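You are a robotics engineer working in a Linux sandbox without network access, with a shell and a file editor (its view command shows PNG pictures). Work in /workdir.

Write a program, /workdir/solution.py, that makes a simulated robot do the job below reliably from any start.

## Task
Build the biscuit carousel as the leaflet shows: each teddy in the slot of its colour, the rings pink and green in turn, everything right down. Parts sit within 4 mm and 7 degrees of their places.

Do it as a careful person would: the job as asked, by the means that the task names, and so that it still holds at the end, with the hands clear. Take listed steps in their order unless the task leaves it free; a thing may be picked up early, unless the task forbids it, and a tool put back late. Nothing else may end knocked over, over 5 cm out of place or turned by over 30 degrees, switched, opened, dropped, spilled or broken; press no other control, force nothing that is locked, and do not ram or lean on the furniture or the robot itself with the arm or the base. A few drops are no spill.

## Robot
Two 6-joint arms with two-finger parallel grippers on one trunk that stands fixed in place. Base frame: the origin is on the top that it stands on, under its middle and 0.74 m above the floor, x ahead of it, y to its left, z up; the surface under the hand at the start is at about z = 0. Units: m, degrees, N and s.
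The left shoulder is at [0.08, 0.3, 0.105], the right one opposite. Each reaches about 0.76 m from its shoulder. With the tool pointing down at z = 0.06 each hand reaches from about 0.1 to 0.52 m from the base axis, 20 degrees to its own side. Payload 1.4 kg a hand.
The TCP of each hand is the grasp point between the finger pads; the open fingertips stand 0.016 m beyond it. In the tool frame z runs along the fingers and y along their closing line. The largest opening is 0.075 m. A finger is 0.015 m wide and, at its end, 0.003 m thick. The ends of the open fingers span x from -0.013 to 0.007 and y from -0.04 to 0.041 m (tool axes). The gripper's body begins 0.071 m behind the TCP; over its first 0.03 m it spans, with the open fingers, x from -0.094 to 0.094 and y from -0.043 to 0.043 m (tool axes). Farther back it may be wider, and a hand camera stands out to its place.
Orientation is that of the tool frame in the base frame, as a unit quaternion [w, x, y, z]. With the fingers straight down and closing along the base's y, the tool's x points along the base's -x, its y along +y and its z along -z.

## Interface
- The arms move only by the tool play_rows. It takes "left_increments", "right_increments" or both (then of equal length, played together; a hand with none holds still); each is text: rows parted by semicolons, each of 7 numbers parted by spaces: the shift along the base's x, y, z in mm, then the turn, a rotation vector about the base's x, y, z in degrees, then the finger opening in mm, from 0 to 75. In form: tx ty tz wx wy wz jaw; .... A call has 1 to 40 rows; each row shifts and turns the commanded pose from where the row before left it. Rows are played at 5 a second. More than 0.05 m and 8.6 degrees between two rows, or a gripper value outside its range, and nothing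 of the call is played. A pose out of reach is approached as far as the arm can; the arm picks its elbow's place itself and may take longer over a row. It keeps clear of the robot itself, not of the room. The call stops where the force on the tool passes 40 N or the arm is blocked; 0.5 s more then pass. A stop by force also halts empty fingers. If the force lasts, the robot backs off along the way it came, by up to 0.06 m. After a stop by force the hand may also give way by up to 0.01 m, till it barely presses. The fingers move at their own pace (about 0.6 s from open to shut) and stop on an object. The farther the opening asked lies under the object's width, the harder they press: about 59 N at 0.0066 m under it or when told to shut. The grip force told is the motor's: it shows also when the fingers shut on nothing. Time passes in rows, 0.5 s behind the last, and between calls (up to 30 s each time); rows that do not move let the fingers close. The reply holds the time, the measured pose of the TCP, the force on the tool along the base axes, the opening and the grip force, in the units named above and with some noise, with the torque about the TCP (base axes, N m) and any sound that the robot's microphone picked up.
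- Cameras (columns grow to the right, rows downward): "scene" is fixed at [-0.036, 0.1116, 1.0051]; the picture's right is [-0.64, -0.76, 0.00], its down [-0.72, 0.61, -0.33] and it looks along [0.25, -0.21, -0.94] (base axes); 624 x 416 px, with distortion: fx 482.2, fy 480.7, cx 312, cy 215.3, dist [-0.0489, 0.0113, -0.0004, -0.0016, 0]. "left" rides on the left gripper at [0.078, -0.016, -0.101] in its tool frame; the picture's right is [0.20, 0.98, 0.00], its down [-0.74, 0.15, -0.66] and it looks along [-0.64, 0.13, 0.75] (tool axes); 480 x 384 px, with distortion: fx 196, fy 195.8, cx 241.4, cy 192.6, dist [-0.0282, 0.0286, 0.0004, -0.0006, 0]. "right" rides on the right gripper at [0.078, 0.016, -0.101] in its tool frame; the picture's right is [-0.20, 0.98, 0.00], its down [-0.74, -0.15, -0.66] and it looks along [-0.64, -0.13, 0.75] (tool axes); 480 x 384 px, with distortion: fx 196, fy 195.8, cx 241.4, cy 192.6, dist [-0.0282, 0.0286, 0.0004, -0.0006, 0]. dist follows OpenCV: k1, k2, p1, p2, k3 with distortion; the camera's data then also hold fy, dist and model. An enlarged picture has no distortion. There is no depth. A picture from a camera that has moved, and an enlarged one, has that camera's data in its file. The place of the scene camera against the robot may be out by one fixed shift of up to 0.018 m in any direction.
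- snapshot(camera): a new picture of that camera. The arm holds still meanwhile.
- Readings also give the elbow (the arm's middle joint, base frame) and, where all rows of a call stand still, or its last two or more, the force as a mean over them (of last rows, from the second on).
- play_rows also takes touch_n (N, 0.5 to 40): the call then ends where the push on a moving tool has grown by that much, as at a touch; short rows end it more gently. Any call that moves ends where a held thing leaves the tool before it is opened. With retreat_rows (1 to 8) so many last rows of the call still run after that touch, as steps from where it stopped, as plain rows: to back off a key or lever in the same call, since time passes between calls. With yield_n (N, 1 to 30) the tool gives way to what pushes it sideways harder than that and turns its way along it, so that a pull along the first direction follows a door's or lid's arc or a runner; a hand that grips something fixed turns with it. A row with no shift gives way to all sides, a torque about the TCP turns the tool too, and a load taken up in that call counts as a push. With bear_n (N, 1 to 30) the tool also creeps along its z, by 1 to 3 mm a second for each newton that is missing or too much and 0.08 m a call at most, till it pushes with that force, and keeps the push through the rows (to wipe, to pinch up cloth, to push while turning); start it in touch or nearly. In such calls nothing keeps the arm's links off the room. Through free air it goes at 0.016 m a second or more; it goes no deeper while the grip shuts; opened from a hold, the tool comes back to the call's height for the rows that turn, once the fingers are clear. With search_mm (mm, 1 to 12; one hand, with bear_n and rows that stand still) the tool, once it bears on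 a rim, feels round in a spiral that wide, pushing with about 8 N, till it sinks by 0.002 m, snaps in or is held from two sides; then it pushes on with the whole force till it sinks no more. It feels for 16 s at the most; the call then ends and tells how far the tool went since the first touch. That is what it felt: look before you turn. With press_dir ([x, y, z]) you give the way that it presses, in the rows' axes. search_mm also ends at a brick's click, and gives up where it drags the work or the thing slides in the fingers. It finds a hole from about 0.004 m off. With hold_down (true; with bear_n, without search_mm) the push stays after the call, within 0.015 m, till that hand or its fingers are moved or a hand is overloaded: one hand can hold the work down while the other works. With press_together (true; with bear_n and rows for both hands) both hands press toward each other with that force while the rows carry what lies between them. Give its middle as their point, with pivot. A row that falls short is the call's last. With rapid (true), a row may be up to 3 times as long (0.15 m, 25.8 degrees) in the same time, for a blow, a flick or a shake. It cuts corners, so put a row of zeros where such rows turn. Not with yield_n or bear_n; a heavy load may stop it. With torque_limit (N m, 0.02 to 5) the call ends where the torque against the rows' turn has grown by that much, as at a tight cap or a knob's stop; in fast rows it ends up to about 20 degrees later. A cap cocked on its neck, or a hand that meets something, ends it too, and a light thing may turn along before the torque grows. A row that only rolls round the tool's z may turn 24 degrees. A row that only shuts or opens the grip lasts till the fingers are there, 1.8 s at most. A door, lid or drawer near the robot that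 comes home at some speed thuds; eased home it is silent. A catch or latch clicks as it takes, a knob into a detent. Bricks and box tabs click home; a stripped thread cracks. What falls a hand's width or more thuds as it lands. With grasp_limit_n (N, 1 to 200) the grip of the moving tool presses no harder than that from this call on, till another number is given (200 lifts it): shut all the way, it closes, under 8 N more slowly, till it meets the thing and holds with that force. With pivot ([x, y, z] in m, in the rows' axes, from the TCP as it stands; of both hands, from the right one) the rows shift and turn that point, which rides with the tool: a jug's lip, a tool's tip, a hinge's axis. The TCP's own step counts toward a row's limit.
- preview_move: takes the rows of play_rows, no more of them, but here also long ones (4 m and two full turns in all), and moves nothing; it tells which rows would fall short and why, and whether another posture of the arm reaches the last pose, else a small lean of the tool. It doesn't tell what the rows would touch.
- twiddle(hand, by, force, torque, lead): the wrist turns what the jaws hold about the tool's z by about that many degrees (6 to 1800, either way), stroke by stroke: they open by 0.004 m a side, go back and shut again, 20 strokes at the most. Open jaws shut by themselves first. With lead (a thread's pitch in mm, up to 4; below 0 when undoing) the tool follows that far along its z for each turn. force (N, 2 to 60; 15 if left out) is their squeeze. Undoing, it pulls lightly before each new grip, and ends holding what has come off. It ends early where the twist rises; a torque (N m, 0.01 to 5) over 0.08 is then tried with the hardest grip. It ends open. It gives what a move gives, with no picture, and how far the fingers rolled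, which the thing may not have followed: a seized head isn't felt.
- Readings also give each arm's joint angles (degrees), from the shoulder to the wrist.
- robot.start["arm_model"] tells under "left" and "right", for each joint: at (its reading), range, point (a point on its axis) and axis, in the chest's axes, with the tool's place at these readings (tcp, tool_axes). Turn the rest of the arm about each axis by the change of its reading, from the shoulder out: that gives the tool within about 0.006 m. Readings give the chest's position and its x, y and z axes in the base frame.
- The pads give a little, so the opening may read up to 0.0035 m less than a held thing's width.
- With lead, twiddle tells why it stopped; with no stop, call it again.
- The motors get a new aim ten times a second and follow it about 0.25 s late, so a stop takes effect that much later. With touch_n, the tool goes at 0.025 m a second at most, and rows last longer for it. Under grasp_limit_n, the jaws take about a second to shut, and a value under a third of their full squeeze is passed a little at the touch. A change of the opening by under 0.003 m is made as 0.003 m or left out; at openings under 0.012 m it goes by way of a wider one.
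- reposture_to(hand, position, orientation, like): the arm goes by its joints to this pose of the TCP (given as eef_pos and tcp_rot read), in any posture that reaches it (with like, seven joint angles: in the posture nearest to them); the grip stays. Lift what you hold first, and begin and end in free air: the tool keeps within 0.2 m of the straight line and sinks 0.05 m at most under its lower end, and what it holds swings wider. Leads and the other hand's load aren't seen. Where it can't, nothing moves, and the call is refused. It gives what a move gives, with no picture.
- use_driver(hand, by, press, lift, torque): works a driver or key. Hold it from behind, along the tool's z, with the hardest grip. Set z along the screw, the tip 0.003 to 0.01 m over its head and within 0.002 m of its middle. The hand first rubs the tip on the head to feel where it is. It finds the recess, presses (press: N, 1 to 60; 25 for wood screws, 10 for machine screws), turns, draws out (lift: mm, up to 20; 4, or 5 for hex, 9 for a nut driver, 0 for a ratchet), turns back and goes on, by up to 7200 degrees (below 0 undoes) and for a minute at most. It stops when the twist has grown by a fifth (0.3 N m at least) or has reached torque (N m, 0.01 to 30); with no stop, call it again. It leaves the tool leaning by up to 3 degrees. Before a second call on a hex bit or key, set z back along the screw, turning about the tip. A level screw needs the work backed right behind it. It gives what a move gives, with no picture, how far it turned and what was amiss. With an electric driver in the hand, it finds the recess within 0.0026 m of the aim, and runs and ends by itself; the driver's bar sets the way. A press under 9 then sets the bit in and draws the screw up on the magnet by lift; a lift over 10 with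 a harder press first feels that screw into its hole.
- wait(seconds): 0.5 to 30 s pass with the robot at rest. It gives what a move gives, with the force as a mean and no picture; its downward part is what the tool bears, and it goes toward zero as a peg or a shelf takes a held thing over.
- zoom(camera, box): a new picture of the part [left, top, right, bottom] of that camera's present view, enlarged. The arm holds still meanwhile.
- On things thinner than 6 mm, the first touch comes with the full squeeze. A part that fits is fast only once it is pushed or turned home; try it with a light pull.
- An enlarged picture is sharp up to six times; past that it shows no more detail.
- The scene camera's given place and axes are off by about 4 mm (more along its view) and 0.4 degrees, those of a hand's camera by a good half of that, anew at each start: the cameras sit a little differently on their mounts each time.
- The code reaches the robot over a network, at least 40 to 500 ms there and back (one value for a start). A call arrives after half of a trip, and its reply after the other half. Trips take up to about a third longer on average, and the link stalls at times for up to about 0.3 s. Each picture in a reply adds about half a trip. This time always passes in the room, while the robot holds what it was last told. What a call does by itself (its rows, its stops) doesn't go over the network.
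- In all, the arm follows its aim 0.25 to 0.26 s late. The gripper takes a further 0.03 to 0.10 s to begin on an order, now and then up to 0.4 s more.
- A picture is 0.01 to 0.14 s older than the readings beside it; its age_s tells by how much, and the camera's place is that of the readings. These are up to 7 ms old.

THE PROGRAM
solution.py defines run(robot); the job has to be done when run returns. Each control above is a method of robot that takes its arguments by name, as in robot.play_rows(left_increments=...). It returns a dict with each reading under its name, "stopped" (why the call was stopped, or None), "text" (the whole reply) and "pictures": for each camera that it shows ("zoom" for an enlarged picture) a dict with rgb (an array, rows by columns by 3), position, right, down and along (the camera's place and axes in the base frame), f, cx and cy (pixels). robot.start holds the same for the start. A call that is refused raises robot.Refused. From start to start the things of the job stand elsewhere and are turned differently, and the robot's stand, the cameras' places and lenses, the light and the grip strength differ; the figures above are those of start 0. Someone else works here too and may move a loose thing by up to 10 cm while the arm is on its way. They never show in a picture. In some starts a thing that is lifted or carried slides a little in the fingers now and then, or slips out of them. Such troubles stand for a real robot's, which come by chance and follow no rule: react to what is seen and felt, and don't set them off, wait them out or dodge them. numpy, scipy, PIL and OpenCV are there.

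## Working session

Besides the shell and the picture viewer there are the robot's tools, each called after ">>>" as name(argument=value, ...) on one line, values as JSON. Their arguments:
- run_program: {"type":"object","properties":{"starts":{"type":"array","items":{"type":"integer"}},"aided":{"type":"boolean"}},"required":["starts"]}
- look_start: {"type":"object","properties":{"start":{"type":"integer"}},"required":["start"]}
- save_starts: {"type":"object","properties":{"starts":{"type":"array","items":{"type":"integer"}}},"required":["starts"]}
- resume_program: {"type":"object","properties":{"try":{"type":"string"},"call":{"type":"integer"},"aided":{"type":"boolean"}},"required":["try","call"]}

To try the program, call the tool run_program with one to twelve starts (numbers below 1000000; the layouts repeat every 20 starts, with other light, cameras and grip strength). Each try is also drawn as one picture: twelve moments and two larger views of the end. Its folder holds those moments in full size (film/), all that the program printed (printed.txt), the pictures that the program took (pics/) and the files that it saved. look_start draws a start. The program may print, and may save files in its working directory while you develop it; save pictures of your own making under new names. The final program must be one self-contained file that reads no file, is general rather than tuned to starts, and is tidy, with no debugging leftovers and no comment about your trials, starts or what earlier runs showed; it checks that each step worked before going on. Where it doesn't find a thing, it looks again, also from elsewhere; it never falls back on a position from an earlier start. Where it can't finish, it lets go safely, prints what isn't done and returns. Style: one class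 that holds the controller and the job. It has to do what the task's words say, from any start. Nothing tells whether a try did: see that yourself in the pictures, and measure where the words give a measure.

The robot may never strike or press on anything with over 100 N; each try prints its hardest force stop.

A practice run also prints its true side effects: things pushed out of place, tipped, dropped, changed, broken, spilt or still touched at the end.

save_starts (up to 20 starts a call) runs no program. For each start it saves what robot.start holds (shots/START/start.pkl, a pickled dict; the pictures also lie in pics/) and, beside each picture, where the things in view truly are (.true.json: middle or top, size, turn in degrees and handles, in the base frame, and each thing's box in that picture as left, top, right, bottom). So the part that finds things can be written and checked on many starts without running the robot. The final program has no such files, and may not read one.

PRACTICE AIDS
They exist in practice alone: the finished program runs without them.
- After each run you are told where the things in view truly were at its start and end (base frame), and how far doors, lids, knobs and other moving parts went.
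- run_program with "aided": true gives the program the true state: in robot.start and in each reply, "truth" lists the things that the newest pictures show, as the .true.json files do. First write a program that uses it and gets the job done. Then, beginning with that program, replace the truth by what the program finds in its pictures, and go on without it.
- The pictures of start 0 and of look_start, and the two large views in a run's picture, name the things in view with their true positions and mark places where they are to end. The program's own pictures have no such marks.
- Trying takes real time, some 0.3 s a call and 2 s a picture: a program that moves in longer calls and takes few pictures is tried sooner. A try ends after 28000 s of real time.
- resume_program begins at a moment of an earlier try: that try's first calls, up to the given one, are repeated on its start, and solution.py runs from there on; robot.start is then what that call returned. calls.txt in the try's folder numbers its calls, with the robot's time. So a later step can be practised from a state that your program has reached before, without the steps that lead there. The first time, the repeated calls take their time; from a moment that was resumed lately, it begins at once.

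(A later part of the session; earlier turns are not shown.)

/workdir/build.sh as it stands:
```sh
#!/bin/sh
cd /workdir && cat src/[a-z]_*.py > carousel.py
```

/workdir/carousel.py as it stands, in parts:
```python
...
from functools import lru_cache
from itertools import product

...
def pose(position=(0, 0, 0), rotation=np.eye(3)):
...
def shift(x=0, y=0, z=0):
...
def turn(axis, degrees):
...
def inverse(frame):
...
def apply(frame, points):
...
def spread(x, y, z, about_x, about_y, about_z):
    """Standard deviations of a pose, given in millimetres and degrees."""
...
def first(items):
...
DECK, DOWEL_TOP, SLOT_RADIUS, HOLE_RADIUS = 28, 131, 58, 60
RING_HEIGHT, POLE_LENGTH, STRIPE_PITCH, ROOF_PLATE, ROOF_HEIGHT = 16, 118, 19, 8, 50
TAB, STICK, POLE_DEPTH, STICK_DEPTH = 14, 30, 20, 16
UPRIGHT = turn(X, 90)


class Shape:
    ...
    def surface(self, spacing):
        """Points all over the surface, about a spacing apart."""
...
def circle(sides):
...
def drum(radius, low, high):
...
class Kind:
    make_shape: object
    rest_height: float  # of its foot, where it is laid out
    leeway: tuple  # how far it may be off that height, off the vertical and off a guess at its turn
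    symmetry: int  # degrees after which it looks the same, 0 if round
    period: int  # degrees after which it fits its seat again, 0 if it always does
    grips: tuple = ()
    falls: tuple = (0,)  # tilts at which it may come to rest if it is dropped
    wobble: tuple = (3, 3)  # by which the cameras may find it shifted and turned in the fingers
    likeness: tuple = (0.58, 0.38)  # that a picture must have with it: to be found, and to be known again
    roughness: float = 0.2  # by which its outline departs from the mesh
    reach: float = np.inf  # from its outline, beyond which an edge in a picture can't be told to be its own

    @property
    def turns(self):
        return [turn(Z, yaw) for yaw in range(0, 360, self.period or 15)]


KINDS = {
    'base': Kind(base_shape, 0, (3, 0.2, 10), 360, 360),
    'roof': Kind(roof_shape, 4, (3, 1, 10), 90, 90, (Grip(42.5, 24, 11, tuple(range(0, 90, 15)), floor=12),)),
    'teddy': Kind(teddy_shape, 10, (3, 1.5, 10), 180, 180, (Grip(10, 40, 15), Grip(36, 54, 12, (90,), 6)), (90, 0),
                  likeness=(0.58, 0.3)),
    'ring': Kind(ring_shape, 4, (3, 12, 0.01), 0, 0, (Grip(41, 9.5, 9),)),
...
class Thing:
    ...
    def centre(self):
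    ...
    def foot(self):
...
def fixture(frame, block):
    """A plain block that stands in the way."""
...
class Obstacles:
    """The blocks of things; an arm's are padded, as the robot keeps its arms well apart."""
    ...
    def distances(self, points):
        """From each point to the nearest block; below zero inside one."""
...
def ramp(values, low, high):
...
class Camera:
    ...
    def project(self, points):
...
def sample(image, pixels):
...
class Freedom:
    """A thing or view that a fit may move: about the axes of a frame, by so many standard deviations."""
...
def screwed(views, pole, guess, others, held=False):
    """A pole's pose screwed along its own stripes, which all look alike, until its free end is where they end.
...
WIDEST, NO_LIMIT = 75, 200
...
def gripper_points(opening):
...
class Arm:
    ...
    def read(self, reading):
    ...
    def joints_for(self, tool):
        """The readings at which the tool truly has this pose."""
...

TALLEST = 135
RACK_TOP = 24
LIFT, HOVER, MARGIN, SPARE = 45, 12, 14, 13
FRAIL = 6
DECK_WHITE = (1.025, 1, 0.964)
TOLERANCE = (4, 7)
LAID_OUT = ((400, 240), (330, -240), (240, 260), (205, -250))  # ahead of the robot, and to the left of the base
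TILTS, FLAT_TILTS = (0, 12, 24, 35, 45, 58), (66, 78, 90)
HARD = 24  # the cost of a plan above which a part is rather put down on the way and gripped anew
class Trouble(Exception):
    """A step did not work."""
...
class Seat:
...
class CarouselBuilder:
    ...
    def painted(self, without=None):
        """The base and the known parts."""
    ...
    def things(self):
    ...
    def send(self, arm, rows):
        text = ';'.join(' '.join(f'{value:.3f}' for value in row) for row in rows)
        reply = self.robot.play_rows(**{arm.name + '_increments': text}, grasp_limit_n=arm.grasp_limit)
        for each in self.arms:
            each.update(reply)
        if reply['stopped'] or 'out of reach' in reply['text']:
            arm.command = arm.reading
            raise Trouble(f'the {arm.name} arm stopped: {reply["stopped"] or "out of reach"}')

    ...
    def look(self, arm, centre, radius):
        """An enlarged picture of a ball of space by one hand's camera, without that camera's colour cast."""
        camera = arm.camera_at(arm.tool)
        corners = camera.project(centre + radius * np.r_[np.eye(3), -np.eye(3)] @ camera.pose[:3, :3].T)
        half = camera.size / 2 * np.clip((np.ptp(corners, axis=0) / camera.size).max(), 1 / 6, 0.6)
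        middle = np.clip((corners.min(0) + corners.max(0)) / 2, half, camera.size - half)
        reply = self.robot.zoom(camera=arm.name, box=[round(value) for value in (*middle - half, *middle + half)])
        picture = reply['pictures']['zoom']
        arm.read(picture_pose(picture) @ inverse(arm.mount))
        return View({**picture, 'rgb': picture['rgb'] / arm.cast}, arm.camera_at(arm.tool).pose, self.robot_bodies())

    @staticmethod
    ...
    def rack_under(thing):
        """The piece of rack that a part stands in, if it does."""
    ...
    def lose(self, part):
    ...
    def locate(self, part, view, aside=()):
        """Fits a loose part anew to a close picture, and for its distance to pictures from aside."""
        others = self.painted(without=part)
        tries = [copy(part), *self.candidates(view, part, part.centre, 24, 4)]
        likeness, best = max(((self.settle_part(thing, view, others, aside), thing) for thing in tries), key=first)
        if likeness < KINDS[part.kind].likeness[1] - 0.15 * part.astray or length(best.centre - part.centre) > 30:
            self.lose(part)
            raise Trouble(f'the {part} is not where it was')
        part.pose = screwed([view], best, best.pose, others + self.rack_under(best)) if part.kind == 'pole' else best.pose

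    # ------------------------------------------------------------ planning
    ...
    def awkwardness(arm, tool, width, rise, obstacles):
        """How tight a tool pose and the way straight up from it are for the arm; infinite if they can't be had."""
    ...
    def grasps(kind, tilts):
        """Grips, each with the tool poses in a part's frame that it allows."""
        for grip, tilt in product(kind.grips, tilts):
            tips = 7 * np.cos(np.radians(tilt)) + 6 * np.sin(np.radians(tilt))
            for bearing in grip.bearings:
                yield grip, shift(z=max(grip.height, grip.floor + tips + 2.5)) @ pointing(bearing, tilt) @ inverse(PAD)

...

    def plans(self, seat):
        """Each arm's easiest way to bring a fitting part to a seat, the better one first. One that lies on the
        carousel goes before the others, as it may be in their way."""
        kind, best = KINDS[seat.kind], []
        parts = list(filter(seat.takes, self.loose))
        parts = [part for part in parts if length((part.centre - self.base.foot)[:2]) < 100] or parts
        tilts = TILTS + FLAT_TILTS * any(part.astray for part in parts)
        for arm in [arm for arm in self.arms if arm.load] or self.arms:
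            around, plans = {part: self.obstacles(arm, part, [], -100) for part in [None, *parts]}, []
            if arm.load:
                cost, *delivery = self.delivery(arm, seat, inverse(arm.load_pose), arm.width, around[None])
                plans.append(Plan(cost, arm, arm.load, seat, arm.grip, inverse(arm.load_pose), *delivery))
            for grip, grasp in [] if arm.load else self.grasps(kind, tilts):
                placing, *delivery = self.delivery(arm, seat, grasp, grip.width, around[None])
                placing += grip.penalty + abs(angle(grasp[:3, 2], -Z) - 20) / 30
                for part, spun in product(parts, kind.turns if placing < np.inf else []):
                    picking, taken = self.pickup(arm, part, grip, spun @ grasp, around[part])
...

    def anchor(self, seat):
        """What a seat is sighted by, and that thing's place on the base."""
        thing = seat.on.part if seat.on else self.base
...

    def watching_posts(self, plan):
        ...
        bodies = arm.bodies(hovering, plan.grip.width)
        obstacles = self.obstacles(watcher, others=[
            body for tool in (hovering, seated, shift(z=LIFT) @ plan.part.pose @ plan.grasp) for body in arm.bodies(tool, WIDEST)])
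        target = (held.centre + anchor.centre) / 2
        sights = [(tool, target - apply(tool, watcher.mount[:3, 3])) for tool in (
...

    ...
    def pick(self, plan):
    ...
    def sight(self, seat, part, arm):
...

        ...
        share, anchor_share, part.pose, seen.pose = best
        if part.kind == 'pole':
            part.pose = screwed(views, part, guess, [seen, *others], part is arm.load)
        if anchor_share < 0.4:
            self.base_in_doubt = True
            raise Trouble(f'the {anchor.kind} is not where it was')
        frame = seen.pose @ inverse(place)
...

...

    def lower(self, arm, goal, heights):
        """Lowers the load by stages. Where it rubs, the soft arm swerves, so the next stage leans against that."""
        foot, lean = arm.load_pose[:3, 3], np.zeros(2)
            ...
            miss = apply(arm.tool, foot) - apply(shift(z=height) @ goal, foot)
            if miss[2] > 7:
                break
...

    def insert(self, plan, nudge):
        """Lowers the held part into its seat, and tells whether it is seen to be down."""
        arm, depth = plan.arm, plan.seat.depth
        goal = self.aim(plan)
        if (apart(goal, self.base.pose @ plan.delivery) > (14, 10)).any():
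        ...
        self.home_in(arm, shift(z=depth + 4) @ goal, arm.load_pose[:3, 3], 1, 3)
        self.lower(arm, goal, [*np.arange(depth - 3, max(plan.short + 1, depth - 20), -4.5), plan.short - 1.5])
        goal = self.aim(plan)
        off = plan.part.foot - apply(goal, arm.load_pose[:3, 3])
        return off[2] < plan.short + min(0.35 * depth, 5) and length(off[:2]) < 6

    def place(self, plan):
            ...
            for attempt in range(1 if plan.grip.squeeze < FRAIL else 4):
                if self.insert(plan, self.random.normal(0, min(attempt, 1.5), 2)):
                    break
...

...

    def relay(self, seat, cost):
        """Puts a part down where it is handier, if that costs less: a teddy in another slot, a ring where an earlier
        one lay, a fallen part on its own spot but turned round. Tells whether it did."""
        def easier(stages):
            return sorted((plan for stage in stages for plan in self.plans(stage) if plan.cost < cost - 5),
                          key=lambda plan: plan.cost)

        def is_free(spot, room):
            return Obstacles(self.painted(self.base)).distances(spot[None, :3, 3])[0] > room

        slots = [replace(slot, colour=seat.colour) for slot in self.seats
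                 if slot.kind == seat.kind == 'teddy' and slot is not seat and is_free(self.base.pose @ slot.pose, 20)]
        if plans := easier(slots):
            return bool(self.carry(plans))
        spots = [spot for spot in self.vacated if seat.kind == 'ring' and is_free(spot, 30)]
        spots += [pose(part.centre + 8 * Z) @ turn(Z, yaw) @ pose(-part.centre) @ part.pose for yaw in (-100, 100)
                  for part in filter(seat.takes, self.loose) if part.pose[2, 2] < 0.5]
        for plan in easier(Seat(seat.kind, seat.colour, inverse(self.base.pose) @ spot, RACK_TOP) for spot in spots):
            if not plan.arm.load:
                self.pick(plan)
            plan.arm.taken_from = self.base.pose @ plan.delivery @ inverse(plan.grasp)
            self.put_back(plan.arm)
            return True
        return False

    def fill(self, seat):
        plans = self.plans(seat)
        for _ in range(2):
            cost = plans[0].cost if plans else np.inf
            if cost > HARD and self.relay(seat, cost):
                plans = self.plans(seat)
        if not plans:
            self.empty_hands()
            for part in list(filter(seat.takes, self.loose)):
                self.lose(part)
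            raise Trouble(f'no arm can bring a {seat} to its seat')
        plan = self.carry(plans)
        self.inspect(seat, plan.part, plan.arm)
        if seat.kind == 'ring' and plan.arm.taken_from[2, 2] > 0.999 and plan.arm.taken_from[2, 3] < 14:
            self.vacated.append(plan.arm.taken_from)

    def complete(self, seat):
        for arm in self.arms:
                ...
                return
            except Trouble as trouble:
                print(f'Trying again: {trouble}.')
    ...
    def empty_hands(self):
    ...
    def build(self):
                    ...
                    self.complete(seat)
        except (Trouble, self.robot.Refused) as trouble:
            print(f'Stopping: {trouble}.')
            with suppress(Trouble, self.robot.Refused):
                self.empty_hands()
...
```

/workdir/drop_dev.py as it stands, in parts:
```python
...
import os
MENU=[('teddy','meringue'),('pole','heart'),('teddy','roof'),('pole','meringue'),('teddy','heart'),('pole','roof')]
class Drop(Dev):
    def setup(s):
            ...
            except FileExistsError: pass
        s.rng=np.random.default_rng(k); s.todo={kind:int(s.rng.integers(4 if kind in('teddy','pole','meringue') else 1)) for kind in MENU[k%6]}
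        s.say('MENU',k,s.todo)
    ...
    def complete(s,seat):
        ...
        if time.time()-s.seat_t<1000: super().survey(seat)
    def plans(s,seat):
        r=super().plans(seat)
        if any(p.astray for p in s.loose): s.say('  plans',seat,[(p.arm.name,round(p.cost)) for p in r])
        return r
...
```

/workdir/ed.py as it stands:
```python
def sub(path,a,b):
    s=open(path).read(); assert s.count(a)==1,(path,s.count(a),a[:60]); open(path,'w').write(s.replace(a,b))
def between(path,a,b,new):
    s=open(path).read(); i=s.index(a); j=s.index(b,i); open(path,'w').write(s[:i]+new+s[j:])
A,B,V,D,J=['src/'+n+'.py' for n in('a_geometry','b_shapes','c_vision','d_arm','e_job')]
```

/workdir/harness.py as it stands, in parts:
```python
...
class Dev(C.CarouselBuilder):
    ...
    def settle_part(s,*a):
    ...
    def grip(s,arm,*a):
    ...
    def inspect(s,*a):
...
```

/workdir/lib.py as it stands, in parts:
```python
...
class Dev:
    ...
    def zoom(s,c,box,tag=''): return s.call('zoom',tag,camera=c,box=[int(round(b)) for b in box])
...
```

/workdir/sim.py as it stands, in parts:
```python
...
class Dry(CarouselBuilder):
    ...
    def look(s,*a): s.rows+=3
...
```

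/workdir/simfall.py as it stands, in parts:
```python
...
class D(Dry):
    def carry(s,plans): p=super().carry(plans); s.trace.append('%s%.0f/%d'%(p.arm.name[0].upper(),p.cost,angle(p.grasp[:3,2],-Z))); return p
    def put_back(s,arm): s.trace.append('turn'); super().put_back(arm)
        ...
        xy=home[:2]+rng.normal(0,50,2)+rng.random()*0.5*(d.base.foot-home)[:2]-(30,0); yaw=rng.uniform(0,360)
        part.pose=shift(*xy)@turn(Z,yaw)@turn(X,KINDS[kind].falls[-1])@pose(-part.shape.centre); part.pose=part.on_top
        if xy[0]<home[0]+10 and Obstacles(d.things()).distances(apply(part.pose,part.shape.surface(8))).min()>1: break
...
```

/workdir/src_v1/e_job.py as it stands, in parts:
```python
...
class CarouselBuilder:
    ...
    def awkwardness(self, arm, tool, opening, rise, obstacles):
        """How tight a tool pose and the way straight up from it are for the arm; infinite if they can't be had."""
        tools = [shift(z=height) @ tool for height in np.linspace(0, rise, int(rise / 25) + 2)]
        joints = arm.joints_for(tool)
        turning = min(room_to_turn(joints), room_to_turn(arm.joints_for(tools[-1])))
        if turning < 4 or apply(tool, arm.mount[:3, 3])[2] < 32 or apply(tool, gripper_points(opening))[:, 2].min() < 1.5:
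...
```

```bash
cd /workdir; export OMP_NUM_THREADS=1 OPENBLAS_NUM_THREADS=1; cat > /tmp/e3.py <<'EOF'
from ed import *
sub(B,"UPRIGHT = turn(X, 90)\n","UPRIGHT = turn(X, 90)\nEND_FOR_END = shift(z=POLE_LENGTH) @ turn(X, 180) @ turn(Z, 90)  # which leaves a pole looking the same\n")
sub(B,'''    @property
    def heights(self):''','''    @property
    def lying(self):
        return self.pose[2, 2] < 0.5

    @property
    def heights(self):''')
sub(J,'''        part.pose = screwed([view], best, best.pose, others + self.rack_under(best)) if part.kind == 'pole' else best.pose
''','''        if part.kind == 'pole':
            best.pose = best.pose if best.pose[:3, 2] @ part.pose[:3, 2] > 0 else best.pose @ END_FOR_END
            best.pose = screwed([view], best, best.pose, others + self.rack_under(best))
        part.pose = best.pose
''')
sub(J,'''    def plans(self, seat):
        """Each arm's easiest way to bring a fitting part to a seat, the better one first. One that lies on the
        carousel goes before the others, as it may be in their way."""
        kind, best = KINDS[seat.kind], []
        parts = list(filter(seat.takes, self.loose))
''','''    def plans(self, seat, parts=None):
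        """Each arm's easiest way to bring a fitting part to a seat, the better one first. A part that lies on the
        carousel goes before the others, as it may be in their way."""
        kind, best = KINDS[seat.kind], []
        parts = parts or list(filter(seat.takes, self.loose))
''')
sub(J,'''    def anchor(self, seat):''','''    def cost_from(self, seat, part, frame):
        """What it would cost to bring a part to a seat if it lay in another pose."""
        actual, part.pose = part.pose, frame
        plans = self.plans(seat, [part])
        part.pose = actual
        return plans[0].cost if plans else np.inf

    def handy_spots(self, seat, part):
        """Free spots on the table where a fallen part would lie well for the way to its seat."""
        others = Obstacles([*self.stand, *(thing for thing in self.things() if thing is not part)])
        places = [part.centre[:2], *product((170, 240), self.base.foot[1] + np.arange(-160, 321, 120))]
        for place, yaw in product(places, range(0, 360, 30)):
            spot = shift(*place) @ turn(Z, yaw) @ turn(X, max(KINDS[part.kind].falls)) @ pose(-part.shape.centre)
            spot = replace(part, pose=spot).on_top
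            if others.distances(apply(spot, part.shape.surface(8))).min() > 25 and self.cost_from(seat, part, spot) < HARD:
                yield shift(z=8) @ spot

    def anchor(self, seat):''')
between(J,"    def relay(self, seat, cost):","    def complete(self, seat):",'''    def relay(self, seat, cost):
        """Puts a part down where it is handier, if that costs less: a teddy in another slot, a ring where an earlier
        one lay, a fallen part on the table again. Tells whether it did."""
        def easier(stages):
            return sorted((plan for stage in stages for plan in self.plans(stage) if plan.cost < cost - 5),
                          key=lambda plan: plan.cost)

        def is_free(spot, room):
            return Obstacles(self.painted(self.base)).distances(spot[None, :3, 3])[0] > room

        slots = [replace(slot, colour=seat.colour) for slot in self.seats
                 if slot.kind == seat.kind == 'teddy' and slot is not seat and is_free(self.base.pose @ slot.pose, 20)]
        if plans := easier(slots):
            return bool(self.carry(plans))
        spots = [spot for spot in self.vacated if seat.kind == 'ring' and is_free(spot, 30)]
        for part in filter(seat.takes, self.loose):
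            spots += islice(self.handy_spots(seat, part), 8 * part.lying)
        for plan in easier(Seat(seat.kind, seat.colour, inverse(self.base.pose) @ spot, RACK_TOP) for spot in spots):
            if not plan.arm.load:
                self.pick(plan)
            plan.arm.taken_from = self.base.pose @ plan.delivery @ inverse(plan.grasp)
            self.put_back(plan.arm)
            return True
        return False

    def fill(self, seat):
        for part in filter(seat.takes, self.loose):
            if part.kind == 'pole' and part.lying:
                part.pose = min(part.pose, part.pose @ END_FOR_END, key=lambda frame: self.cost_from(seat, part, frame))
        plans = self.plans(seat)
        for _ in range(2):
            cost = plans[0].cost if plans else np.inf
            if cost < HARD or not self.relay(seat, cost):
                break
            plans = self.plans(seat)
        if not plans:
            self.empty_hands()
            for part in list(filter(seat.takes, self.loose)):
                self.lose(part)
            raise Trouble(f'no arm can bring a {seat} to its seat')
        plan = self.carry(plans)
        self.inspect(seat, plan.part, plan.arm)
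        if seat.kind == 'ring' and plan.arm.taken_from[2, 2] > 0.999 and plan.arm.taken_from[2, 3] < 14:
            self.vacated.append(plan.arm.taken_from)

''')
sub(J,'''    def lower(self, arm, goal, heights):
        """Lowers the load by stages. Where it rubs, the soft arm swerves, so the next stage leans against that."""''',
'''    def lower(self, arm, goal, heights, give=7):
        """Lowers the load by stages, until the soft arm has given way by so much. Where the load rubs, the arm
        swerves, so the next stage leans against that."""''')
sub(J,"            if miss[2] > 7:","            if miss[2] > give:")
sub(J,'''    def insert(self, plan, nudge):
        """Lowers the held part into its seat, and tells whether it is seen to be down."""
        arm, depth = plan.arm, plan.seat.depth
''','''    def insert(self, plan, attempt):
        """Lowers the held part into its seat, and tells whether it is seen to be down. Later attempts are aimed a
        little aside, and push a little harder."""
        arm, depth, nudge = plan.arm, plan.seat.depth, self.random.normal(0, min(attempt, 1.5), 2)
''')
sub(J,"-4.5), plan.short - 1.5])","-4.5), plan.short - 1.5], 7 + 2 * attempt)")
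sub(J,"min(0.35 * depth, 5)","min(0.35 * depth, 7)")
sub(J,"self.insert(plan, self.random.normal(0, min(attempt, 1.5), 2))","self.insert(plan, attempt)")
sub(A,"from itertools import product","from itertools import islice, product")
EOF
PYTHONPATH=. python3 /tmp/e3.py && ./build.sh && sed -i 's/def plans(s,seat):/def plans(s,seat,parts=None):/; s/r=super().plans(seat)/r=super().plans(seat,parts)/; s/if any(p.astray for p in s.loose): s.say/if r and not parts and any(p.astray for p in s.loose): s.say/' drop_dev.py
(timeout 560 python3 simfall.py teddy 16 > /tmp/f1.txt 2>&1 &  timeout 560 python3 simfall.py pole 12 > /tmp/f2.txt 2>&1; wait); cut -c1-170 /tmp/f1.txt /tmp/f2.txt
```

```text
17 yellow teddy [308.   3.] foot toward 38 R12/11 ok 2s
11 purple teddy [278.  24.] foot toward -75 R11/45 ok 4s
1 yellow teddy [314.  28.] foot toward -22 R11/45 ok 2s
14 green teddy [314.  63.] foot toward -141 L12/45 ok 2s
13 green teddy [355.   1.] foot toward -124 L13/45 ok 3s
19 purple teddy [ 336. -123.] foot toward 65 R12/24 ok 2s
3 purple teddy [226. 112.] foot toward -174 R12/45 ok 3s
8 yellow teddy [209. 211.] foot toward 95 L11/11 ok 3s
1 pink teddy [323.  29.] foot toward -70 R11/45 ok 2s
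15 pink teddy [316. 138.] foot toward 24 L11/24 ok 2s
16 green teddy [313. 103.] foot toward 135 R14/24 ok 3s
0 pink teddy [334.  22.] foot toward -94 L14/45 ok 2s
9 pink teddy [255. 108.] foot toward 57 L11/24 ok 2s
11 green teddy [328.  90.] foot toward -81 R12/45 ok 2s
6 purple teddy [305. 169.] foot toward 8 L12/45 ok 2s
14 pink teddy [302. 179.] foot toward -27 R11/45 ok 2s
17 red pole [ 395. -133.] foot toward -23 R6/24 ok 6s
19 red pole [ 406. -143.] foot toward 111 R6/24 ok 6s
13 red pole [299.  40.] foot toward 50 R6/34 ok 6s
7 red pole [275.  -5.] foot toward 62 R6/24 ok 6s
19 red pole [331. -73.] foot toward 104 R6/24 ok 6s
16 red pole [241. 210.] foot toward 95 L6/24 ok 7s
1 red pole [452. -18.] foot toward 142 R8/24 ok 8s
16 red pole [274. 201.] foot toward 118 L7/34 ok 6s
5 red pole [386. 121.] foot toward 135 L6/34 ok 7s
0 red pole [306. 255.] foot toward 140 L6/24 ok 6s
2 red pole [ 359. -132.] foot toward -41 R6/24 ok 6s
19 red pole [ 248. -131.] foot toward -34 R6/24 ok 6s
```

```bash
cd /workdir; export OMP_NUM_THREADS=1 OPENBLAS_NUM_THREADS=1; sed -i 's/KINDS\[kind\].falls\[-1\]/max(KINDS[kind].falls)/' simfall.py
(timeout 400 python3 simfall.py teddy 16 > /tmp/f1.txt 2>&1 &  timeout 400 python3 simfall.py pole 12 > /tmp/f2.txt 2>&1; wait); cut -c1-170 /tmp/f1.txt /tmp/f2.txt
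```

```text
17 yellow teddy [308.   3.] foot toward 38 L18/58 ok 2s
11 purple teddy [278.  24.] foot toward -75 no arm can bri no arm can bri FAIL 22s
1 yellow teddy [314.  28.] foot toward -22 R16/58 R13/58 ok 5s
14 green teddy [293. 184.] foot toward -148 turn R18/58 ok 26s
15 yellow teddy [308. 277.] foot toward -162 turn L19/58 ok 15s
18 yellow teddy [324. 170.] foot toward 74 L20/65 ok 2s
7 purple teddy [231. -30.] foot toward -174 no arm can bri no arm can bri FAIL 14s
8 yellow teddy [209. 211.] foot toward 95 L18/65 L13/57 ok 6s
1 pink teddy [323.  29.] foot toward -70 turn R19/65 ok 10s
15 pink teddy [316. 138.] foot toward 24 L16/58 ok 2s
16 green teddy [242. 244.] foot toward -115 L54/65 R14/24 ok 4s
6 yellow teddy [292. 251.] foot toward 140 turn L18/58 ok 15s
2 green teddy [309. -96.] foot toward 57 no arm can bri no arm can bri FAIL 17s
11 green teddy [328.  90.] foot toward -81 no arm can bri no arm can bri FAIL 23s
6 purple teddy [305. 169.] foot toward 8 no arm can bri no arm can bri FAIL 23s
14 pink teddy [302. 179.] foot toward -27 no arm can bri no arm can bri FAIL 6s
17 red pole [282. -85.] foot toward -111 R16/78 ok 10s
9 red pole [266. -13.] foot toward 62 L20/78 ok 9s
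19 red pole [331. -73.] foot toward 104 R14/78 ok 8s
16 red pole [241. 210.] foot toward 95 L10/58 ok 12s
1 red pole [452. -18.] foot toward 142 turn R12/78 ok 65s
16 red pole [274. 201.] foot toward 118 L19/65 ok 9s
5 red pole [272. 214.] foot toward -158 L12/78 ok 11s
19 red pole [285.   1.] foot toward -98 L18/78 ok 9s
0 red pole [286.  51.] foot toward 87 L22/78 ok 10s
15 red pole [331. 213.] foot toward 114 L10/58 ok 10s
14 red pole [280. 165.] foot toward -142 L9/58 ok 11s
12 red pole [241. 127.] foot toward 152 L15/78 ok 11s
```

```bash
cd /workdir; export OMP_NUM_THREADS=1 OPENBLAS_NUM_THREADS=1; cat > /tmp/e4.py <<'EOF'
from ed import *
sub(J,'''    def handy_spots(self, seat, part):
        """Free spots on the table where a fallen part would lie well for the way to its seat."""''','''    def handy_spots(self, seats, part):
        """Free spots on the table where a fallen part would lie well for the way to one of these seats."""''')
sub(J,'''            if others.distances(apply(spot, part.shape.surface(8))).min() > 25 and self.cost_from(seat, part, spot) < HARD:
''','''            if (others.distances(apply(spot, part.shape.surface(8))).min() > 25
                    and any(self.cost_from(seat, part, spot) < HARD for seat in seats)):
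''')
sub(J,"self.handy_spots(seat, part), 8","self.handy_spots([seat, *slots], part), 8")
EOF
PYTHONPATH=. python3 /tmp/e4.py && ./build.sh; (timeout 400 python3 simfall.py teddy 16 > /tmp/f1.txt 2>&1 &  (timeout 200 python3 simfall.py heart 8 > /tmp/f2.txt 2>&1;  timeout 200 python3 simfall.py meringue 6 >> /tmp/f2.txt 2>&1); wait); cut -c1-170 /tmp/f1.txt /tmp/f2.txt
```

```text
17 yellow teddy [308.   3.] foot toward 38 L18/58 ok 2s
11 purple teddy [278.  24.] foot toward -75 turn R17/65 R14/23 ok 42s
1 yellow teddy [314.  28.] foot toward -22 R16/58 R13/58 ok 5s
14 green teddy [293. 184.] foot toward -148 turn L15/58 R13/58 ok 16s
15 yellow teddy [308. 277.] foot toward -162 turn L21/58 ok 14s
18 yellow teddy [324. 170.] foot toward 74 L20/65 ok 2s
7 purple teddy [231. -30.] foot toward -174 no arm can bri no arm can bri FAIL 22s
8 yellow teddy [209. 211.] foot toward 95 L18/65 L13/57 ok 6s
1 pink teddy [323.  29.] foot toward -70 turn R19/65 ok 10s
15 pink teddy [316. 138.] foot toward 24 L16/58 ok 2s
16 green teddy [242. 244.] foot toward -115 L54/65 R14/24 ok 4s
6 yellow teddy [292. 251.] foot toward 140 turn L19/66 L13/58 ok 17s
2 green teddy [309. -96.] foot toward 57 no arm can bri no arm can bri FAIL 30s
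11 green teddy [328.  90.] foot toward -81 no arm can bri no arm can bri FAIL 19s
6 purple teddy [305. 169.] foot toward 8 no arm can bri no arm can bri FAIL 13s
14 pink teddy [302. 179.] foot toward -27 no arm can bri no arm can bri FAIL 5s
17 pink heart [ 474. -179.] foot toward -48 R49/78 ok 8s
12 pink heart [411. -22.] foot toward -107 no arm can bri no arm can bri FAIL 5s
17 pink heart [311. -45.] foot toward -123 turn R15/66 ok 5s
15 pink heart [326.  68.] foot toward 118 no arm can bri no arm can bri FAIL 4s
5 pink heart [272. 124.] foot toward -158 L19/78 ok 2s
13 pink heart [386. -25.] foot toward -53 no arm can bri no arm can bri FAIL 6s
17 pink heart [286. -95.] foot toward -98 R17/78 ok 1s
19 pink heart [ 313. -104.] foot toward 1 no arm can bri no arm can bri FAIL 2s
17 pale meringue [ 242. -491.] foot toward 22 R21/78 ok 3s
12 pale meringue [ 187. -290.] foot toward 102 turn R19/78 ok 87s
15 pale meringue [ 223. -281.] foot toward -162 turn L19/78 ok 70s
```

```bash
cd /workdir; export OMP_NUM_THREADS=1 OPENBLAS_NUM_THREADS=1; cat > /tmp/e5.py <<'EOF'
from ed import *
sub(J,"TILTS, FLAT_TILTS = (0, 12, 24, 35, 45, 58), (66, 78, 90)","TILTS, FLAT_TILTS = (0, 12, 24, 35, 45, 58), (66, 78, 90, 112, -112, -90, -66)")
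sub(J,"6 * np.sin(np.radians(tilt))","6 * abs(np.sin(np.radians(tilt)))")
EOF
PYTHONPATH=. python3 /tmp/e5.py && ./build.sh; (timeout 300 python3 simfall.py teddy 16 > /tmp/f1.txt 2>&1 &  (timeout 200 python3 simfall.py heart 8 > /tmp/f2.txt 2>&1); wait); cut -c1-170 /tmp/f1.txt /tmp/f2.txt
```

```text
17 yellow teddy [308.   3.] foot toward 38 L18/58 ok 2s
11 purple teddy [278.  24.] foot toward -75 turn R17/65 R14/24 ok 47s
1 yellow teddy [314.  28.] foot toward -22 R16/58 R13/58 ok 6s
14 green teddy [293. 184.] foot toward -148 turn L15/58 R13/57 ok 16s
15 yellow teddy [308. 277.] foot toward -162 turn R18/65 R13/57 ok 20s
18 yellow teddy [324. 170.] foot toward 74 L20/65 ok 3s
7 purple teddy [231. -30.] foot toward -174 no arm can bri no arm can bri FAIL 16s
8 yellow teddy [209. 211.] foot toward 95 L18/65 L13/57 ok 6s
1 pink teddy [323.  29.] foot toward -70 turn R17/65 ok 12s
15 pink teddy [316. 138.] foot toward 24 L16/58 ok 2s
16 green teddy [242. 244.] foot toward -115 L54/65 R14/24 ok 5s
6 yellow teddy [292. 251.] foot toward 140 turn L20/66 L13/58 ok 17s
2 green teddy [309. -96.] foot toward 57 no arm can bri no arm can bri FAIL 31s
11 green teddy [328.  90.] foot toward -81 turn R17/66 R13/24 ok 24s
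6 purple teddy [305. 169.] foot toward 8 R21/66 R13/58 ok 5s
14 pink teddy [302. 179.] foot toward -27 there is no cl L20/66 ok 22s
17 pink heart [ 474. -179.] foot toward -48 R49/78 ok 8s
12 pink heart [411. -22.] foot toward -107 no arm can bri no arm can bri FAIL 6s
17 pink heart [311. -45.] foot toward -123 turn R15/65 ok 7s
15 pink heart [326.  68.] foot toward 118 no arm can bri no arm can bri FAIL 7s
5 pink heart [272. 124.] foot toward -158 L19/78 ok 2s
13 pink heart [386. -25.] foot toward -53 no arm can bri no arm can bri FAIL 8s
17 pink heart [286. -95.] foot toward -98 R17/78 ok 1s
19 pink heart [ 313. -104.] foot toward 1 turn R16/78 ok 6s
```

```bash
cd /workdir; cat > lint.py <<'EOF'
import ast,re,collections
src=open('carousel.py').read(); tree=ast.parse(src)
words=collections.Counter(re.findall(r'[A-Za-z_]\w*',src))
for n in ast.walk(tree):
    names=[]
    if isinstance(n,(ast.FunctionDef,ast.ClassDef)): names=[n.name]
    elif isinstance(n,(ast.Import,ast.ImportFrom)): names=[(a.asname or a.name) for a in n.names]
    elif isinstance(n,ast.Name) and isinstance(n.ctx,ast.Store): names=[n.id]
    elif isinstance(n,ast.Attribute) and isinstance(n.ctx,ast.Store): names=[n.attr]
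    for x in names:
        if words[x]<2: print('once',x,n.lineno)
for f in ast.walk(tree):
    if isinstance(f,ast.FunctionDef):
        st={n.id for n in ast.walk(f) if isinstance(n,ast.Name) and isinstance(n.ctx,ast.Store)}|{a.arg for a in f.args.args}
        ld={n.id for n in ast.walk(f) if isinstance(n,ast.Name) and isinstance(n.ctx,ast.Load)}
        if st-ld-{'_','self'}: print('unused',f.name,st-ld-{'_','self'})
print('long',[(i+1,len(l)) for i,l in enumerate(src.split('\n')) if len(l)>120])
EOF
python3 lint.py; sed -n 1,40p src/a_geometry.py; grep -n "#" carousel.py | grep -v "# -----" | cut -c1-170
```

```text
once run 1845
once __post_init__ 343
long [(237, 121), (385, 123), (535, 122), (947, 125), (1055, 126), (1132, 123), (1142, 122), (1207, 123), (1228, 126), (1315, 122), (1372, 126), (1375, 122), (1382, 121), (1406, 122), (1408, 128), (1409, 125), (1461, 121), (1464, 131), (1580, 131), (1597, 122), (1649, 128), (1778, 121)]
"""Builds the biscuit carousel with a two-armed robot.

Every part is known as a painted mesh and is located by fitting its edges to the hand cameras'
pictures. The arms are calibrated on the carousel's base. One hand carries a part while the other
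watches from the side. Lengths are in millimetres, and poses are 4 x 4 matrices in the base frame.
"""
from collections import Counter
from contextlib import suppress
from copy import copy
from dataclasses import dataclass, field, replace
from functools import lru_cache
from itertools import islice, product

import cv2
import numpy as np
from numpy.lib.stride_tricks import sliding_window_view
from scipy.optimize import least_squares
from scipy.sparse.csgraph import dijkstra
from scipy.spatial import ConvexHull
from scipy.spatial.distance import cdist
from scipy.spatial.transform import Rotation

# ---------------------------------------------------------------- poses

X, Y, Z = np.eye(3)


def pose(position=(0, 0, 0), rotation=np.eye(3)):
    result = np.eye(4)
    result[:3, :3], result[:3, 3] = rotation, position
    return result


def shift(x=0, y=0, z=0):
    return pose((x, y, z))


def spin(vector):
    return cv2.Rodrigues(np.array(vector, float))[0]

108:PALE = PAINTS.index('pale')  # a white that is only a shade pinker than baking paper
114:END_FOR_END = shift(z=POLE_LENGTH) @ turn(X, 180) @ turn(Z, 90)  # which leaves a pole looking the same
289:    width: float  # between the fingers
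290:    height: float  # above the part's foot
291:    squeeze: float  # in newtons
292:    bearings: tuple = (0,)  # toward which the fingers may lean, apart from the part's own periods
294:    floor: float = 0  # height above the foot that the fingertips stay over
300:    rest_height: float  # of its foot, where it is laid out
301:    leeway: tuple  # how far it may be off that height, off the vertical and off a guess at its turn
302:    symmetry: int  # degrees after which it looks the same, 0 if round
303:    period: int  # degrees after which it fits its seat again, 0 if it always does
305:    falls: tuple = (0,)  # tilts at which it may come to rest if it is dropped
306:    wobble: tuple = (3, 3)  # by which the cameras may find it shifted and turned in the fingers
307:    likeness: tuple = (0.58, 0.38)  # that a picture must have with it: to be found, and to be known again
308:    roughness: float = 0.2  # by which its outline departs from the mesh
309:    reach: float = np.inf  # from its outline, beyond which an edge in a picture can't be told to be its own
341:    astray: bool = False  # it has fallen or was let go on the carousel, so it may lie anyhow
708:# An arm's errors: its joints' offsets, the sag of four of them, its camera's mounting and its foot's.
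888:LAID_OUT = ((400, 240), (330, -240), (240, 260), (205, -250))  # ahead of the robot, and to the left of the base
890:HARD = 24  # the cost of a plan above which a part is rather put down on the way and gripped anew
901:    pose: np.ndarray  # in the frame of the carousel's base
902:    depth: float  # that the part goes down after it has met its slot, hole or dowel
903:    on: object = None  # the seat of the part that it is sighted by, if that is not the base
938:    grasp: np.ndarray  # the tool in the part's frame
939:    delivery: np.ndarray  # the tool in the base's frame, with the part in its seat
940:    short: float  # height above the seat at which the part is let go
1515:            with suppress(Trouble):  # the robot may take the short release for a loss
1588:        if part.colour == 'pale':  # its faint outline would go astray while the rest is still settling
1592:            leeway = 0.3  # a hand's own camera is a poor judge of how far off its load is
```

```bash
cd /workdir; awk 'length>120 {print FILENAME":"FNR": "$0; getline; print "      +"$0}' src/*.py | cut -c1-175
```

```text
src/b_shapes.py:133:               for low, high, radius, paint in ((0, 4.5, 21, colour), (4.5, 11.5, 21.7, 'plain'), (11.5, 16, 21, colour))]
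      +    faces = [loft(circle(32), [(5.5, 0), (20.2, 0)], colour),
src/b_shapes.py:281:         self.padding = np.array([[25 * (thing.kind == 'arm')] for thing in things for _ in thing.shape.blocks], np.float32)
      +        self.spikes = (frames[:, :3, 3] + frames[:, :3, 2] * blocks[:, 5:6])[blocks[:, 4] < 9]
src/c_vision.py:137:         ground = (ramp(sample(self.colours, inner).mean() / sample(self.colours, outer).mean(), 0.4, 0.85) if thing.astray
      +                  else ramp(sample(self.layers[PAINTS.index('white')], outer).mean(), 0.35, 0.95))
src/e_job.py:68:         self.stand = [fixture(shift(), drum(58, 0, 1000)), *(fixture(pose(arm.foot), drum(55, 0, 145)) for arm in self.arms)]
      +        self.steps = leaflet_steps()
src/e_job.py:176:             return all(room(nodes[a] + (nodes[b] - nodes[a]) * k / count) > min(MARGIN, early + 2 * k, late + 2 * (count - k))
      +                       for k in self.random.permutation(np.arange(1, count)))
src/e_job.py:253:         for side, azimuth, distance, elevation, roll in product(sides, range(-120, 121, 15), distances, elevations, rolls):
      +            sight = pointing(azimuth, 90 - elevation)
src/e_job.py:263:                     + 0.3 * length(arm.foot - target) + 80 * self.random.random(), arm, tool) for arm in arms or self.arms
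      +                   for tool in self.viewpoints(arm, target, (300, 370, 450, 550), (35, 50, 65))]
src/e_job.py:328:         white = np.median(sample(view.colours, view.project(apply(seen, np.c_[38 * circle(24), [DECK] * 24]))[None])[0], 0)
      +        arm.casts.append(arm.cast * white / white[1] / DECK_WHITE)
src/e_job.py:349:                        *((arm.true_tool(arm.home, 0, errors[arm]) - arm.tool_at(arm.home))[:3, 3] / 2.5 for arm in self.arms)]
      +            for k, (arm, joints, slack, in_camera, in_frame, weight) in enumerate(sightings):
src/e_job.py:436:                         and self.settle_part(thing, self.look(arm, thing.centre, thing.shape.radius + 15), self.painted())
      +                        > KINDS[kind].likeness[0]):
src/e_job.py:493:         tools, opening = [shift(z=height) @ tool for height in np.linspace(0, rise, int(rise / 25) + 2)], round(width + SPARE)
      +        joints = arm.joints_for(tool)
src/e_job.py:496:         if turning < 4 or apply(tool, arm.mount[:3, 3])[2] < 32 or apply(tool, gripper_points(opening))[:, 2].min() < 1.5:
      +            return np.inf
src/e_job.py:503:         return tightness + 30 / (turning + 2) + strain + cramped + 4 * failures if room > -3 and cramped < 25 else np.inf
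      +
src/e_job.py:527:         """The easiest way to seat a part that is held by a grasp: its cost, the tool's pose and the fall that is left."""
      +        tools = [seat.pose @ spun @ grasp for spun in KINDS[seat.kind].turns]
src/e_job.py:529:         return min(((self.awkwardness(arm, shift(z=short) @ self.base.pose @ tool, width, seat.depth + HOVER - short, obstacles)
      +                     + short / 2, tool, short) for tool in tools for short in ((0, 8, 16, 24) if seat.depth > 50 else (0,))),
src/e_job.py:582:         held, anchor = Thing(plan.part.kind, plan.part.colour, hovering @ inverse(plan.grasp)), self.anchor(plan.seat)[0]
      +        bodies = arm.bodies(hovering, plan.grip.width)
src/e_job.py:585:             body for tool in (hovering, seated, shift(z=LIFT) @ plan.part.pose @ plan.grasp) for body in arm.bodies(tool, WIDEST)])
      +        target = (held.centre + anchor.centre) / 2
src/e_job.py:701:         corners = np.concatenate([apply(thing.pose, thing.shape.triangles[thing.shape.paints > 0, 0]) for thing in (part, anchor)])
      +        centre = (corners.min(0) + corners.max(0)) / 2
src/e_job.py:718:                        if part is arm.load else Freedom(part, pose(part.centre), spread(4, 4, 4, wobble, wobble, wobble)))
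      +            result = fit(views, [part, seen], [freedom, *doubts], others, reaches)
src/e_job.py:770:         self.lower(arm, goal, [*np.arange(depth - 3, max(plan.short + 1, depth - 20), -4.5), plan.short - 1.5], 7 + 2 * attempt)
      +        goal = self.aim(plan)
src/e_job.py:899:         """Takes both hands straight up into free air and out of the way; a frail part is put back to be gripped anew."""
      +        for arm in self.arms:
```

```bash
cd /workdir; export OMP_NUM_THREADS=1 OPENBLAS_NUM_THREADS=1; cat > /tmp/e6.py <<'EOF'
from ed import *
sub(B,"for low, high, radius, paint in ((0, 4.5, 21, colour), (4.5, 11.5, 21.7, 'plain'), (11.5, 16, 21, colour))]",
"for low, high, radius, paint in ((0, 4.5, 21, colour), (4.5, 11.5, 21.7, 'plain'),\n                                               (11.5, 16, 21, colour))]")
sub(B,"self.padding = np.array([[25 * (thing.kind == 'arm')] for thing in things for _ in thing.shape.blocks], np.float32)",
"self.padding = np.float32([[25 * (thing.kind == 'arm')] for thing in things for _ in thing.shape.blocks])")
sub(V,"""0.4, 0.85) if thing.astray
                  else ramp(""","""0.4, 0.85)
                  if thing.astray else ramp(""")
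sub(J,"""[fixture(shift(), drum(58, 0, 1000)), *(fixture(pose(arm.foot)""","""[fixture(shift(), drum(58, 0, 1000)),
                      *(fixture(pose(arm.foot)""")
sub(J,"""* k / count) > min(MARGIN, early + 2 * k, late + 2 * (count - k))
""","""* k / count)
                       > min(MARGIN, early + 2 * k, late + 2 * (count - k))
""")
sub(J,"""        for side, azimuth, distance, elevation, roll in product(sides, range(-120, 121, 15), distances, elevations, rolls):
""","""        azimuths = range(-120, 121, 15)
        for side, azimuth, distance, elevation, roll in product(sides, azimuths, distances, elevations, rolls):
""")
sub(J,"""arm, tool) for arm in arms or self.arms
                   for tool in""","""arm, tool)
                   for arm in arms or self.arms
                   for tool in""")
sub(J,"""        white = np.median(sample(view.colours, view.project(apply(seen, np.c_[38 * circle(24), [DECK] * 24]))[None])[0], 0)
""","""        deck = view.project(apply(seen, np.c_[38 * circle(24), [DECK] * 24]))
        white = np.median(sample(view.colours, deck[None])[0], 0)
""")
sub(J,"[:3, 3] / 2.5 for arm in self.arms)]","[:3, 3] / 2.5\n                         for arm in self.arms)]")
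sub(J,"""                        and self.settle_part(thing, self.look(arm, thing.centre, thing.shape.radius + 15), self.painted())
                        > KINDS[kind].likeness[0]):""","""                        and self.settle_part(thing, self.look(arm, thing.centre, thing.shape.radius + 15),
                                             self.painted()) > KINDS[kind].likeness[0]):""")
sub(J,"""        tools, opening = [shift(z=height) @ tool for height in np.linspace(0, rise, int(rise / 25) + 2)], round(width + SPARE)
        joints = arm.joints_for(tool)
""","""        tools = [shift(z=height) @ tool for height in np.linspace(0, rise, int(rise / 25) + 2)]
        joints, opening = arm.joints_for(tool), round(width + SPARE)
""")
sub(J,"""        if turning < 4 or apply(tool, arm.mount[:3, 3])[2] < 32 or apply(tool, gripper_points(opening))[:, 2].min() < 1.5:
""","""        if (turning < 4 or apply(tool, arm.mount[:3, 3])[2] < 32
                or apply(tool, gripper_points(opening))[:, 2].min() < 1.5):
""")
sub(J,"""        return tightness + 30 / (turning + 2) + strain + cramped + 4 * failures if room > -3 and cramped < 25 else np.inf
""","""        cost = tightness + 30 / (turning + 2) + strain + cramped + 4 * failures
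        return cost if room > -3 and cramped < 25 else np.inf
""")
between(J,'''        """The easiest way to seat a part that is held by a grasp''',"    def plans(self",'''        """The easiest way to seat a part held by a grasp: its cost, the tool's pose and the fall that is left."""
        tools = [seat.pose @ spun @ grasp for spun in KINDS[seat.kind].turns]
        shorts, rise = (0, 8, 16, 24) if seat.depth > 50 else (0,), seat.depth + HOVER
        return min(((self.awkwardness(arm, shift(z=short) @ self.base.pose @ tool, width, rise - short, obstacles)
                     + short / 2, tool, short) for tool, short in product(tools, shorts)), key=first)

''')
sub(J,"""        held, anchor = Thing(plan.part.kind, plan.part.colour, hovering @ inverse(plan.grasp)), self.anchor(plan.seat)[0]
        bodies = arm.bodies(hovering, plan.grip.width)
""","""        held = Thing(plan.part.kind, plan.part.colour, hovering @ inverse(plan.grasp))
        anchor, bodies = self.anchor(plan.seat)[0], arm.bodies(hovering, plan.grip.width)
""")
sub(J,"""        obstacles = self.obstacles(watcher, others=[
            body for tool in (hovering, seated, shift(z=LIFT) @ plan.part.pose @ plan.grasp) for body in arm.bodies(tool, WIDEST)])
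""","""        stations = hovering, seated, shift(z=LIFT) @ plan.part.pose @ plan.grasp
        obstacles = self.obstacles(watcher, others=[body for tool in stations for body in arm.bodies(tool, WIDEST)])
""")
sub(J,"[thing.shape.paints > 0, 0]) for thing in (part, anchor)])","[thing.shape.paints > 0, 0])\n                                  for thing in (part, anchor)])")
sub(J,"""                       if part is arm.load else Freedom(part, pose(part.centre), spread(4, 4, 4, wobble, wobble, wobble)))""",
"""                       if part is arm.load else Freedom(part, pose(part.centre), spread(4, 4, 4, *[wobble] * 3)))""")
sub(J,"""        self.lower(arm, goal, [*np.arange(depth - 3, max(plan.short + 1, depth - 20), -4.5), plan.short - 1.5], 7 + 2 * attempt)
""","""        heights = [*np.arange(depth - 3, max(plan.short + 1, depth - 20), -4.5), plan.short - 1.5]
        self.lower(arm, goal, heights, give=7 + 2 * attempt)
""")
sub(J,"Takes both hands straight up into free air and out of the way; a frail part is put back to be gripped anew.","Takes both hands up into free air and out of the way; a frail part is put back to be gripped anew.")
sub(J,"""        reply = self.robot.play_rows(**{arm.name + '_increments': text}, grasp_limit_n=arm.grasp_limit)
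        for each""","""        try:
            reply = self.robot.play_rows(**{arm.name + '_increments': text}, grasp_limit_n=arm.grasp_limit)
        except self.robot.Refused as refusal:
            arm.command = arm.reading
            raise Trouble(f'a move was refused: {refusal}') from refusal
        for each""")
sub(J,"""        reply = self.robot.zoom(camera=arm.name, box=[round(value) for value in (*middle - half, *middle + half)])
""","""        try:
            reply = self.robot.zoom(camera=arm.name, box=[round(value) for value in (*middle - half, *middle + half)])
        except self.robot.Refused as refusal:
            raise Trouble(f'a picture was refused: {refusal}') from refusal
""")
sub(J,"except (Trouble, self.robot.Refused) as trouble:","except Trouble as trouble:")
s=open(J).read().replace("suppress(Trouble, self.robot.Refused)","suppress(Trouble)"); open(J,'w').write(s)
sub(J,"""TALLEST = 135
RACK_TOP = 24
LIFT, HOVER, MARGIN, SPARE = 45, 12, 14, 13
FRAIL = 6
DECK_WHITE = (1.025, 1, 0.964)
TOLERANCE = (4, 7)
""","""TALLEST = 135  # of the things on the table, kept clear of everywhere until they are known
RACK_TOP = 24
LIFT, HOVER = 45, 12  # above where a part is taken, and above where it meets its seat
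MARGIN, SPARE = 14, 13  # of room on an arm's way, and of the open fingers over a part's width
FRAIL = 6  # the squeeze below which a grip has to be felt for
DECK_WHITE = (1.025, 1, 0.964)
TOLERANCE = (4, 7)  # in millimetres and degrees
""")
sub(J,"TILTS, FLAT_TILTS = (0, 12, 24, 35, 45, 58), (66, 78, 90, 112, -112, -90, -66)","TILTS = (0, 12, 24, 35, 45, 58)  # of the fingers against a part's axis\nFLAT_TILTS = (66, 78, 90, 112, -112, -90, -66)  # for parts that lie")
EOF
PYTHONPATH=. python3 /tmp/e6.py && ./build.sh && python3 lint.py; (python3 sim.py '[9]' > /tmp/s1.txt 2>&1 & python3 sim.py '[12]' > /tmp/s2.txt 2>&1; wait); tail -c 500 /tmp/s1.txt /tmp/s2.txt
```

```text
once run 1865
once __post_init__ 344
long []
==> /tmp/s1.txt <==
9 rR:14(45+8) rL:12(34) rR:10(24) rL:13(45) rR:11(24) tR:13(24) tR:12(24) tL:14(58) tL:12(45) pR:8(34) pL:7(34) pL:9(45) pL:7(34) rR:7(24) mR:14(24) mR:14(24) mR:15(11) mR:15(24) hL:11(45)  | sim 909s cpu 85s parks 9

==> /tmp/s2.txt <==
12 rR:13(45+8) rR:11(34) rL:11(34) rR:11(34) rR:12(45) tL:14(45) tR:13(34) tL:14(58) tL:12(45) pL:7(34) pR:8(45) pL:7(34) pL:8(34) rR:7(24) mR:15(24) mR:16(11) mR:22(11) mR:24(11) hL:11(45)  | sim 912s cpu 81s parks 9
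```

```bash
cd /workdir; rm -rf /tmp/dropk; mkdir /tmp/dropk; python3 - <<'EOF'
s=open('drop_dev.py').read()
s=s.replace("MENU=[('teddy','meringue'),('pole','heart'),('teddy','roof'),('pole','meringue'),('teddy','heart'),('pole','roof')]","MENU=[('heart',),(),('meringue',),(),('heart',),()]")
s=s.replace("{kind:int(s.rng.integers(4 if kind in('teddy','pole','meringue') else 1)) for kind in MENU[k%6]}","{kind:3*(kind=='meringue') for kind in MENU[k%6]}")
s=s.replace(">1000",">700").replace(">1100",">800").replace("<1000","<700")
open('drop_dev.py','w').write(s)
EOF
grep -n "range(1000)\|700" drop_dev.py | cut -c1-100; cp drop_dev.py solution.py; rm -rf src_045; cp -r src src_045
```

```text
7:        for k in range(1000):
31:        if time.time()-getattr(s,'seat_t',time.time())>700: raise Trouble('time cap')
37:        if time.time()-s.seat_t<700: super().survey(seat)
```

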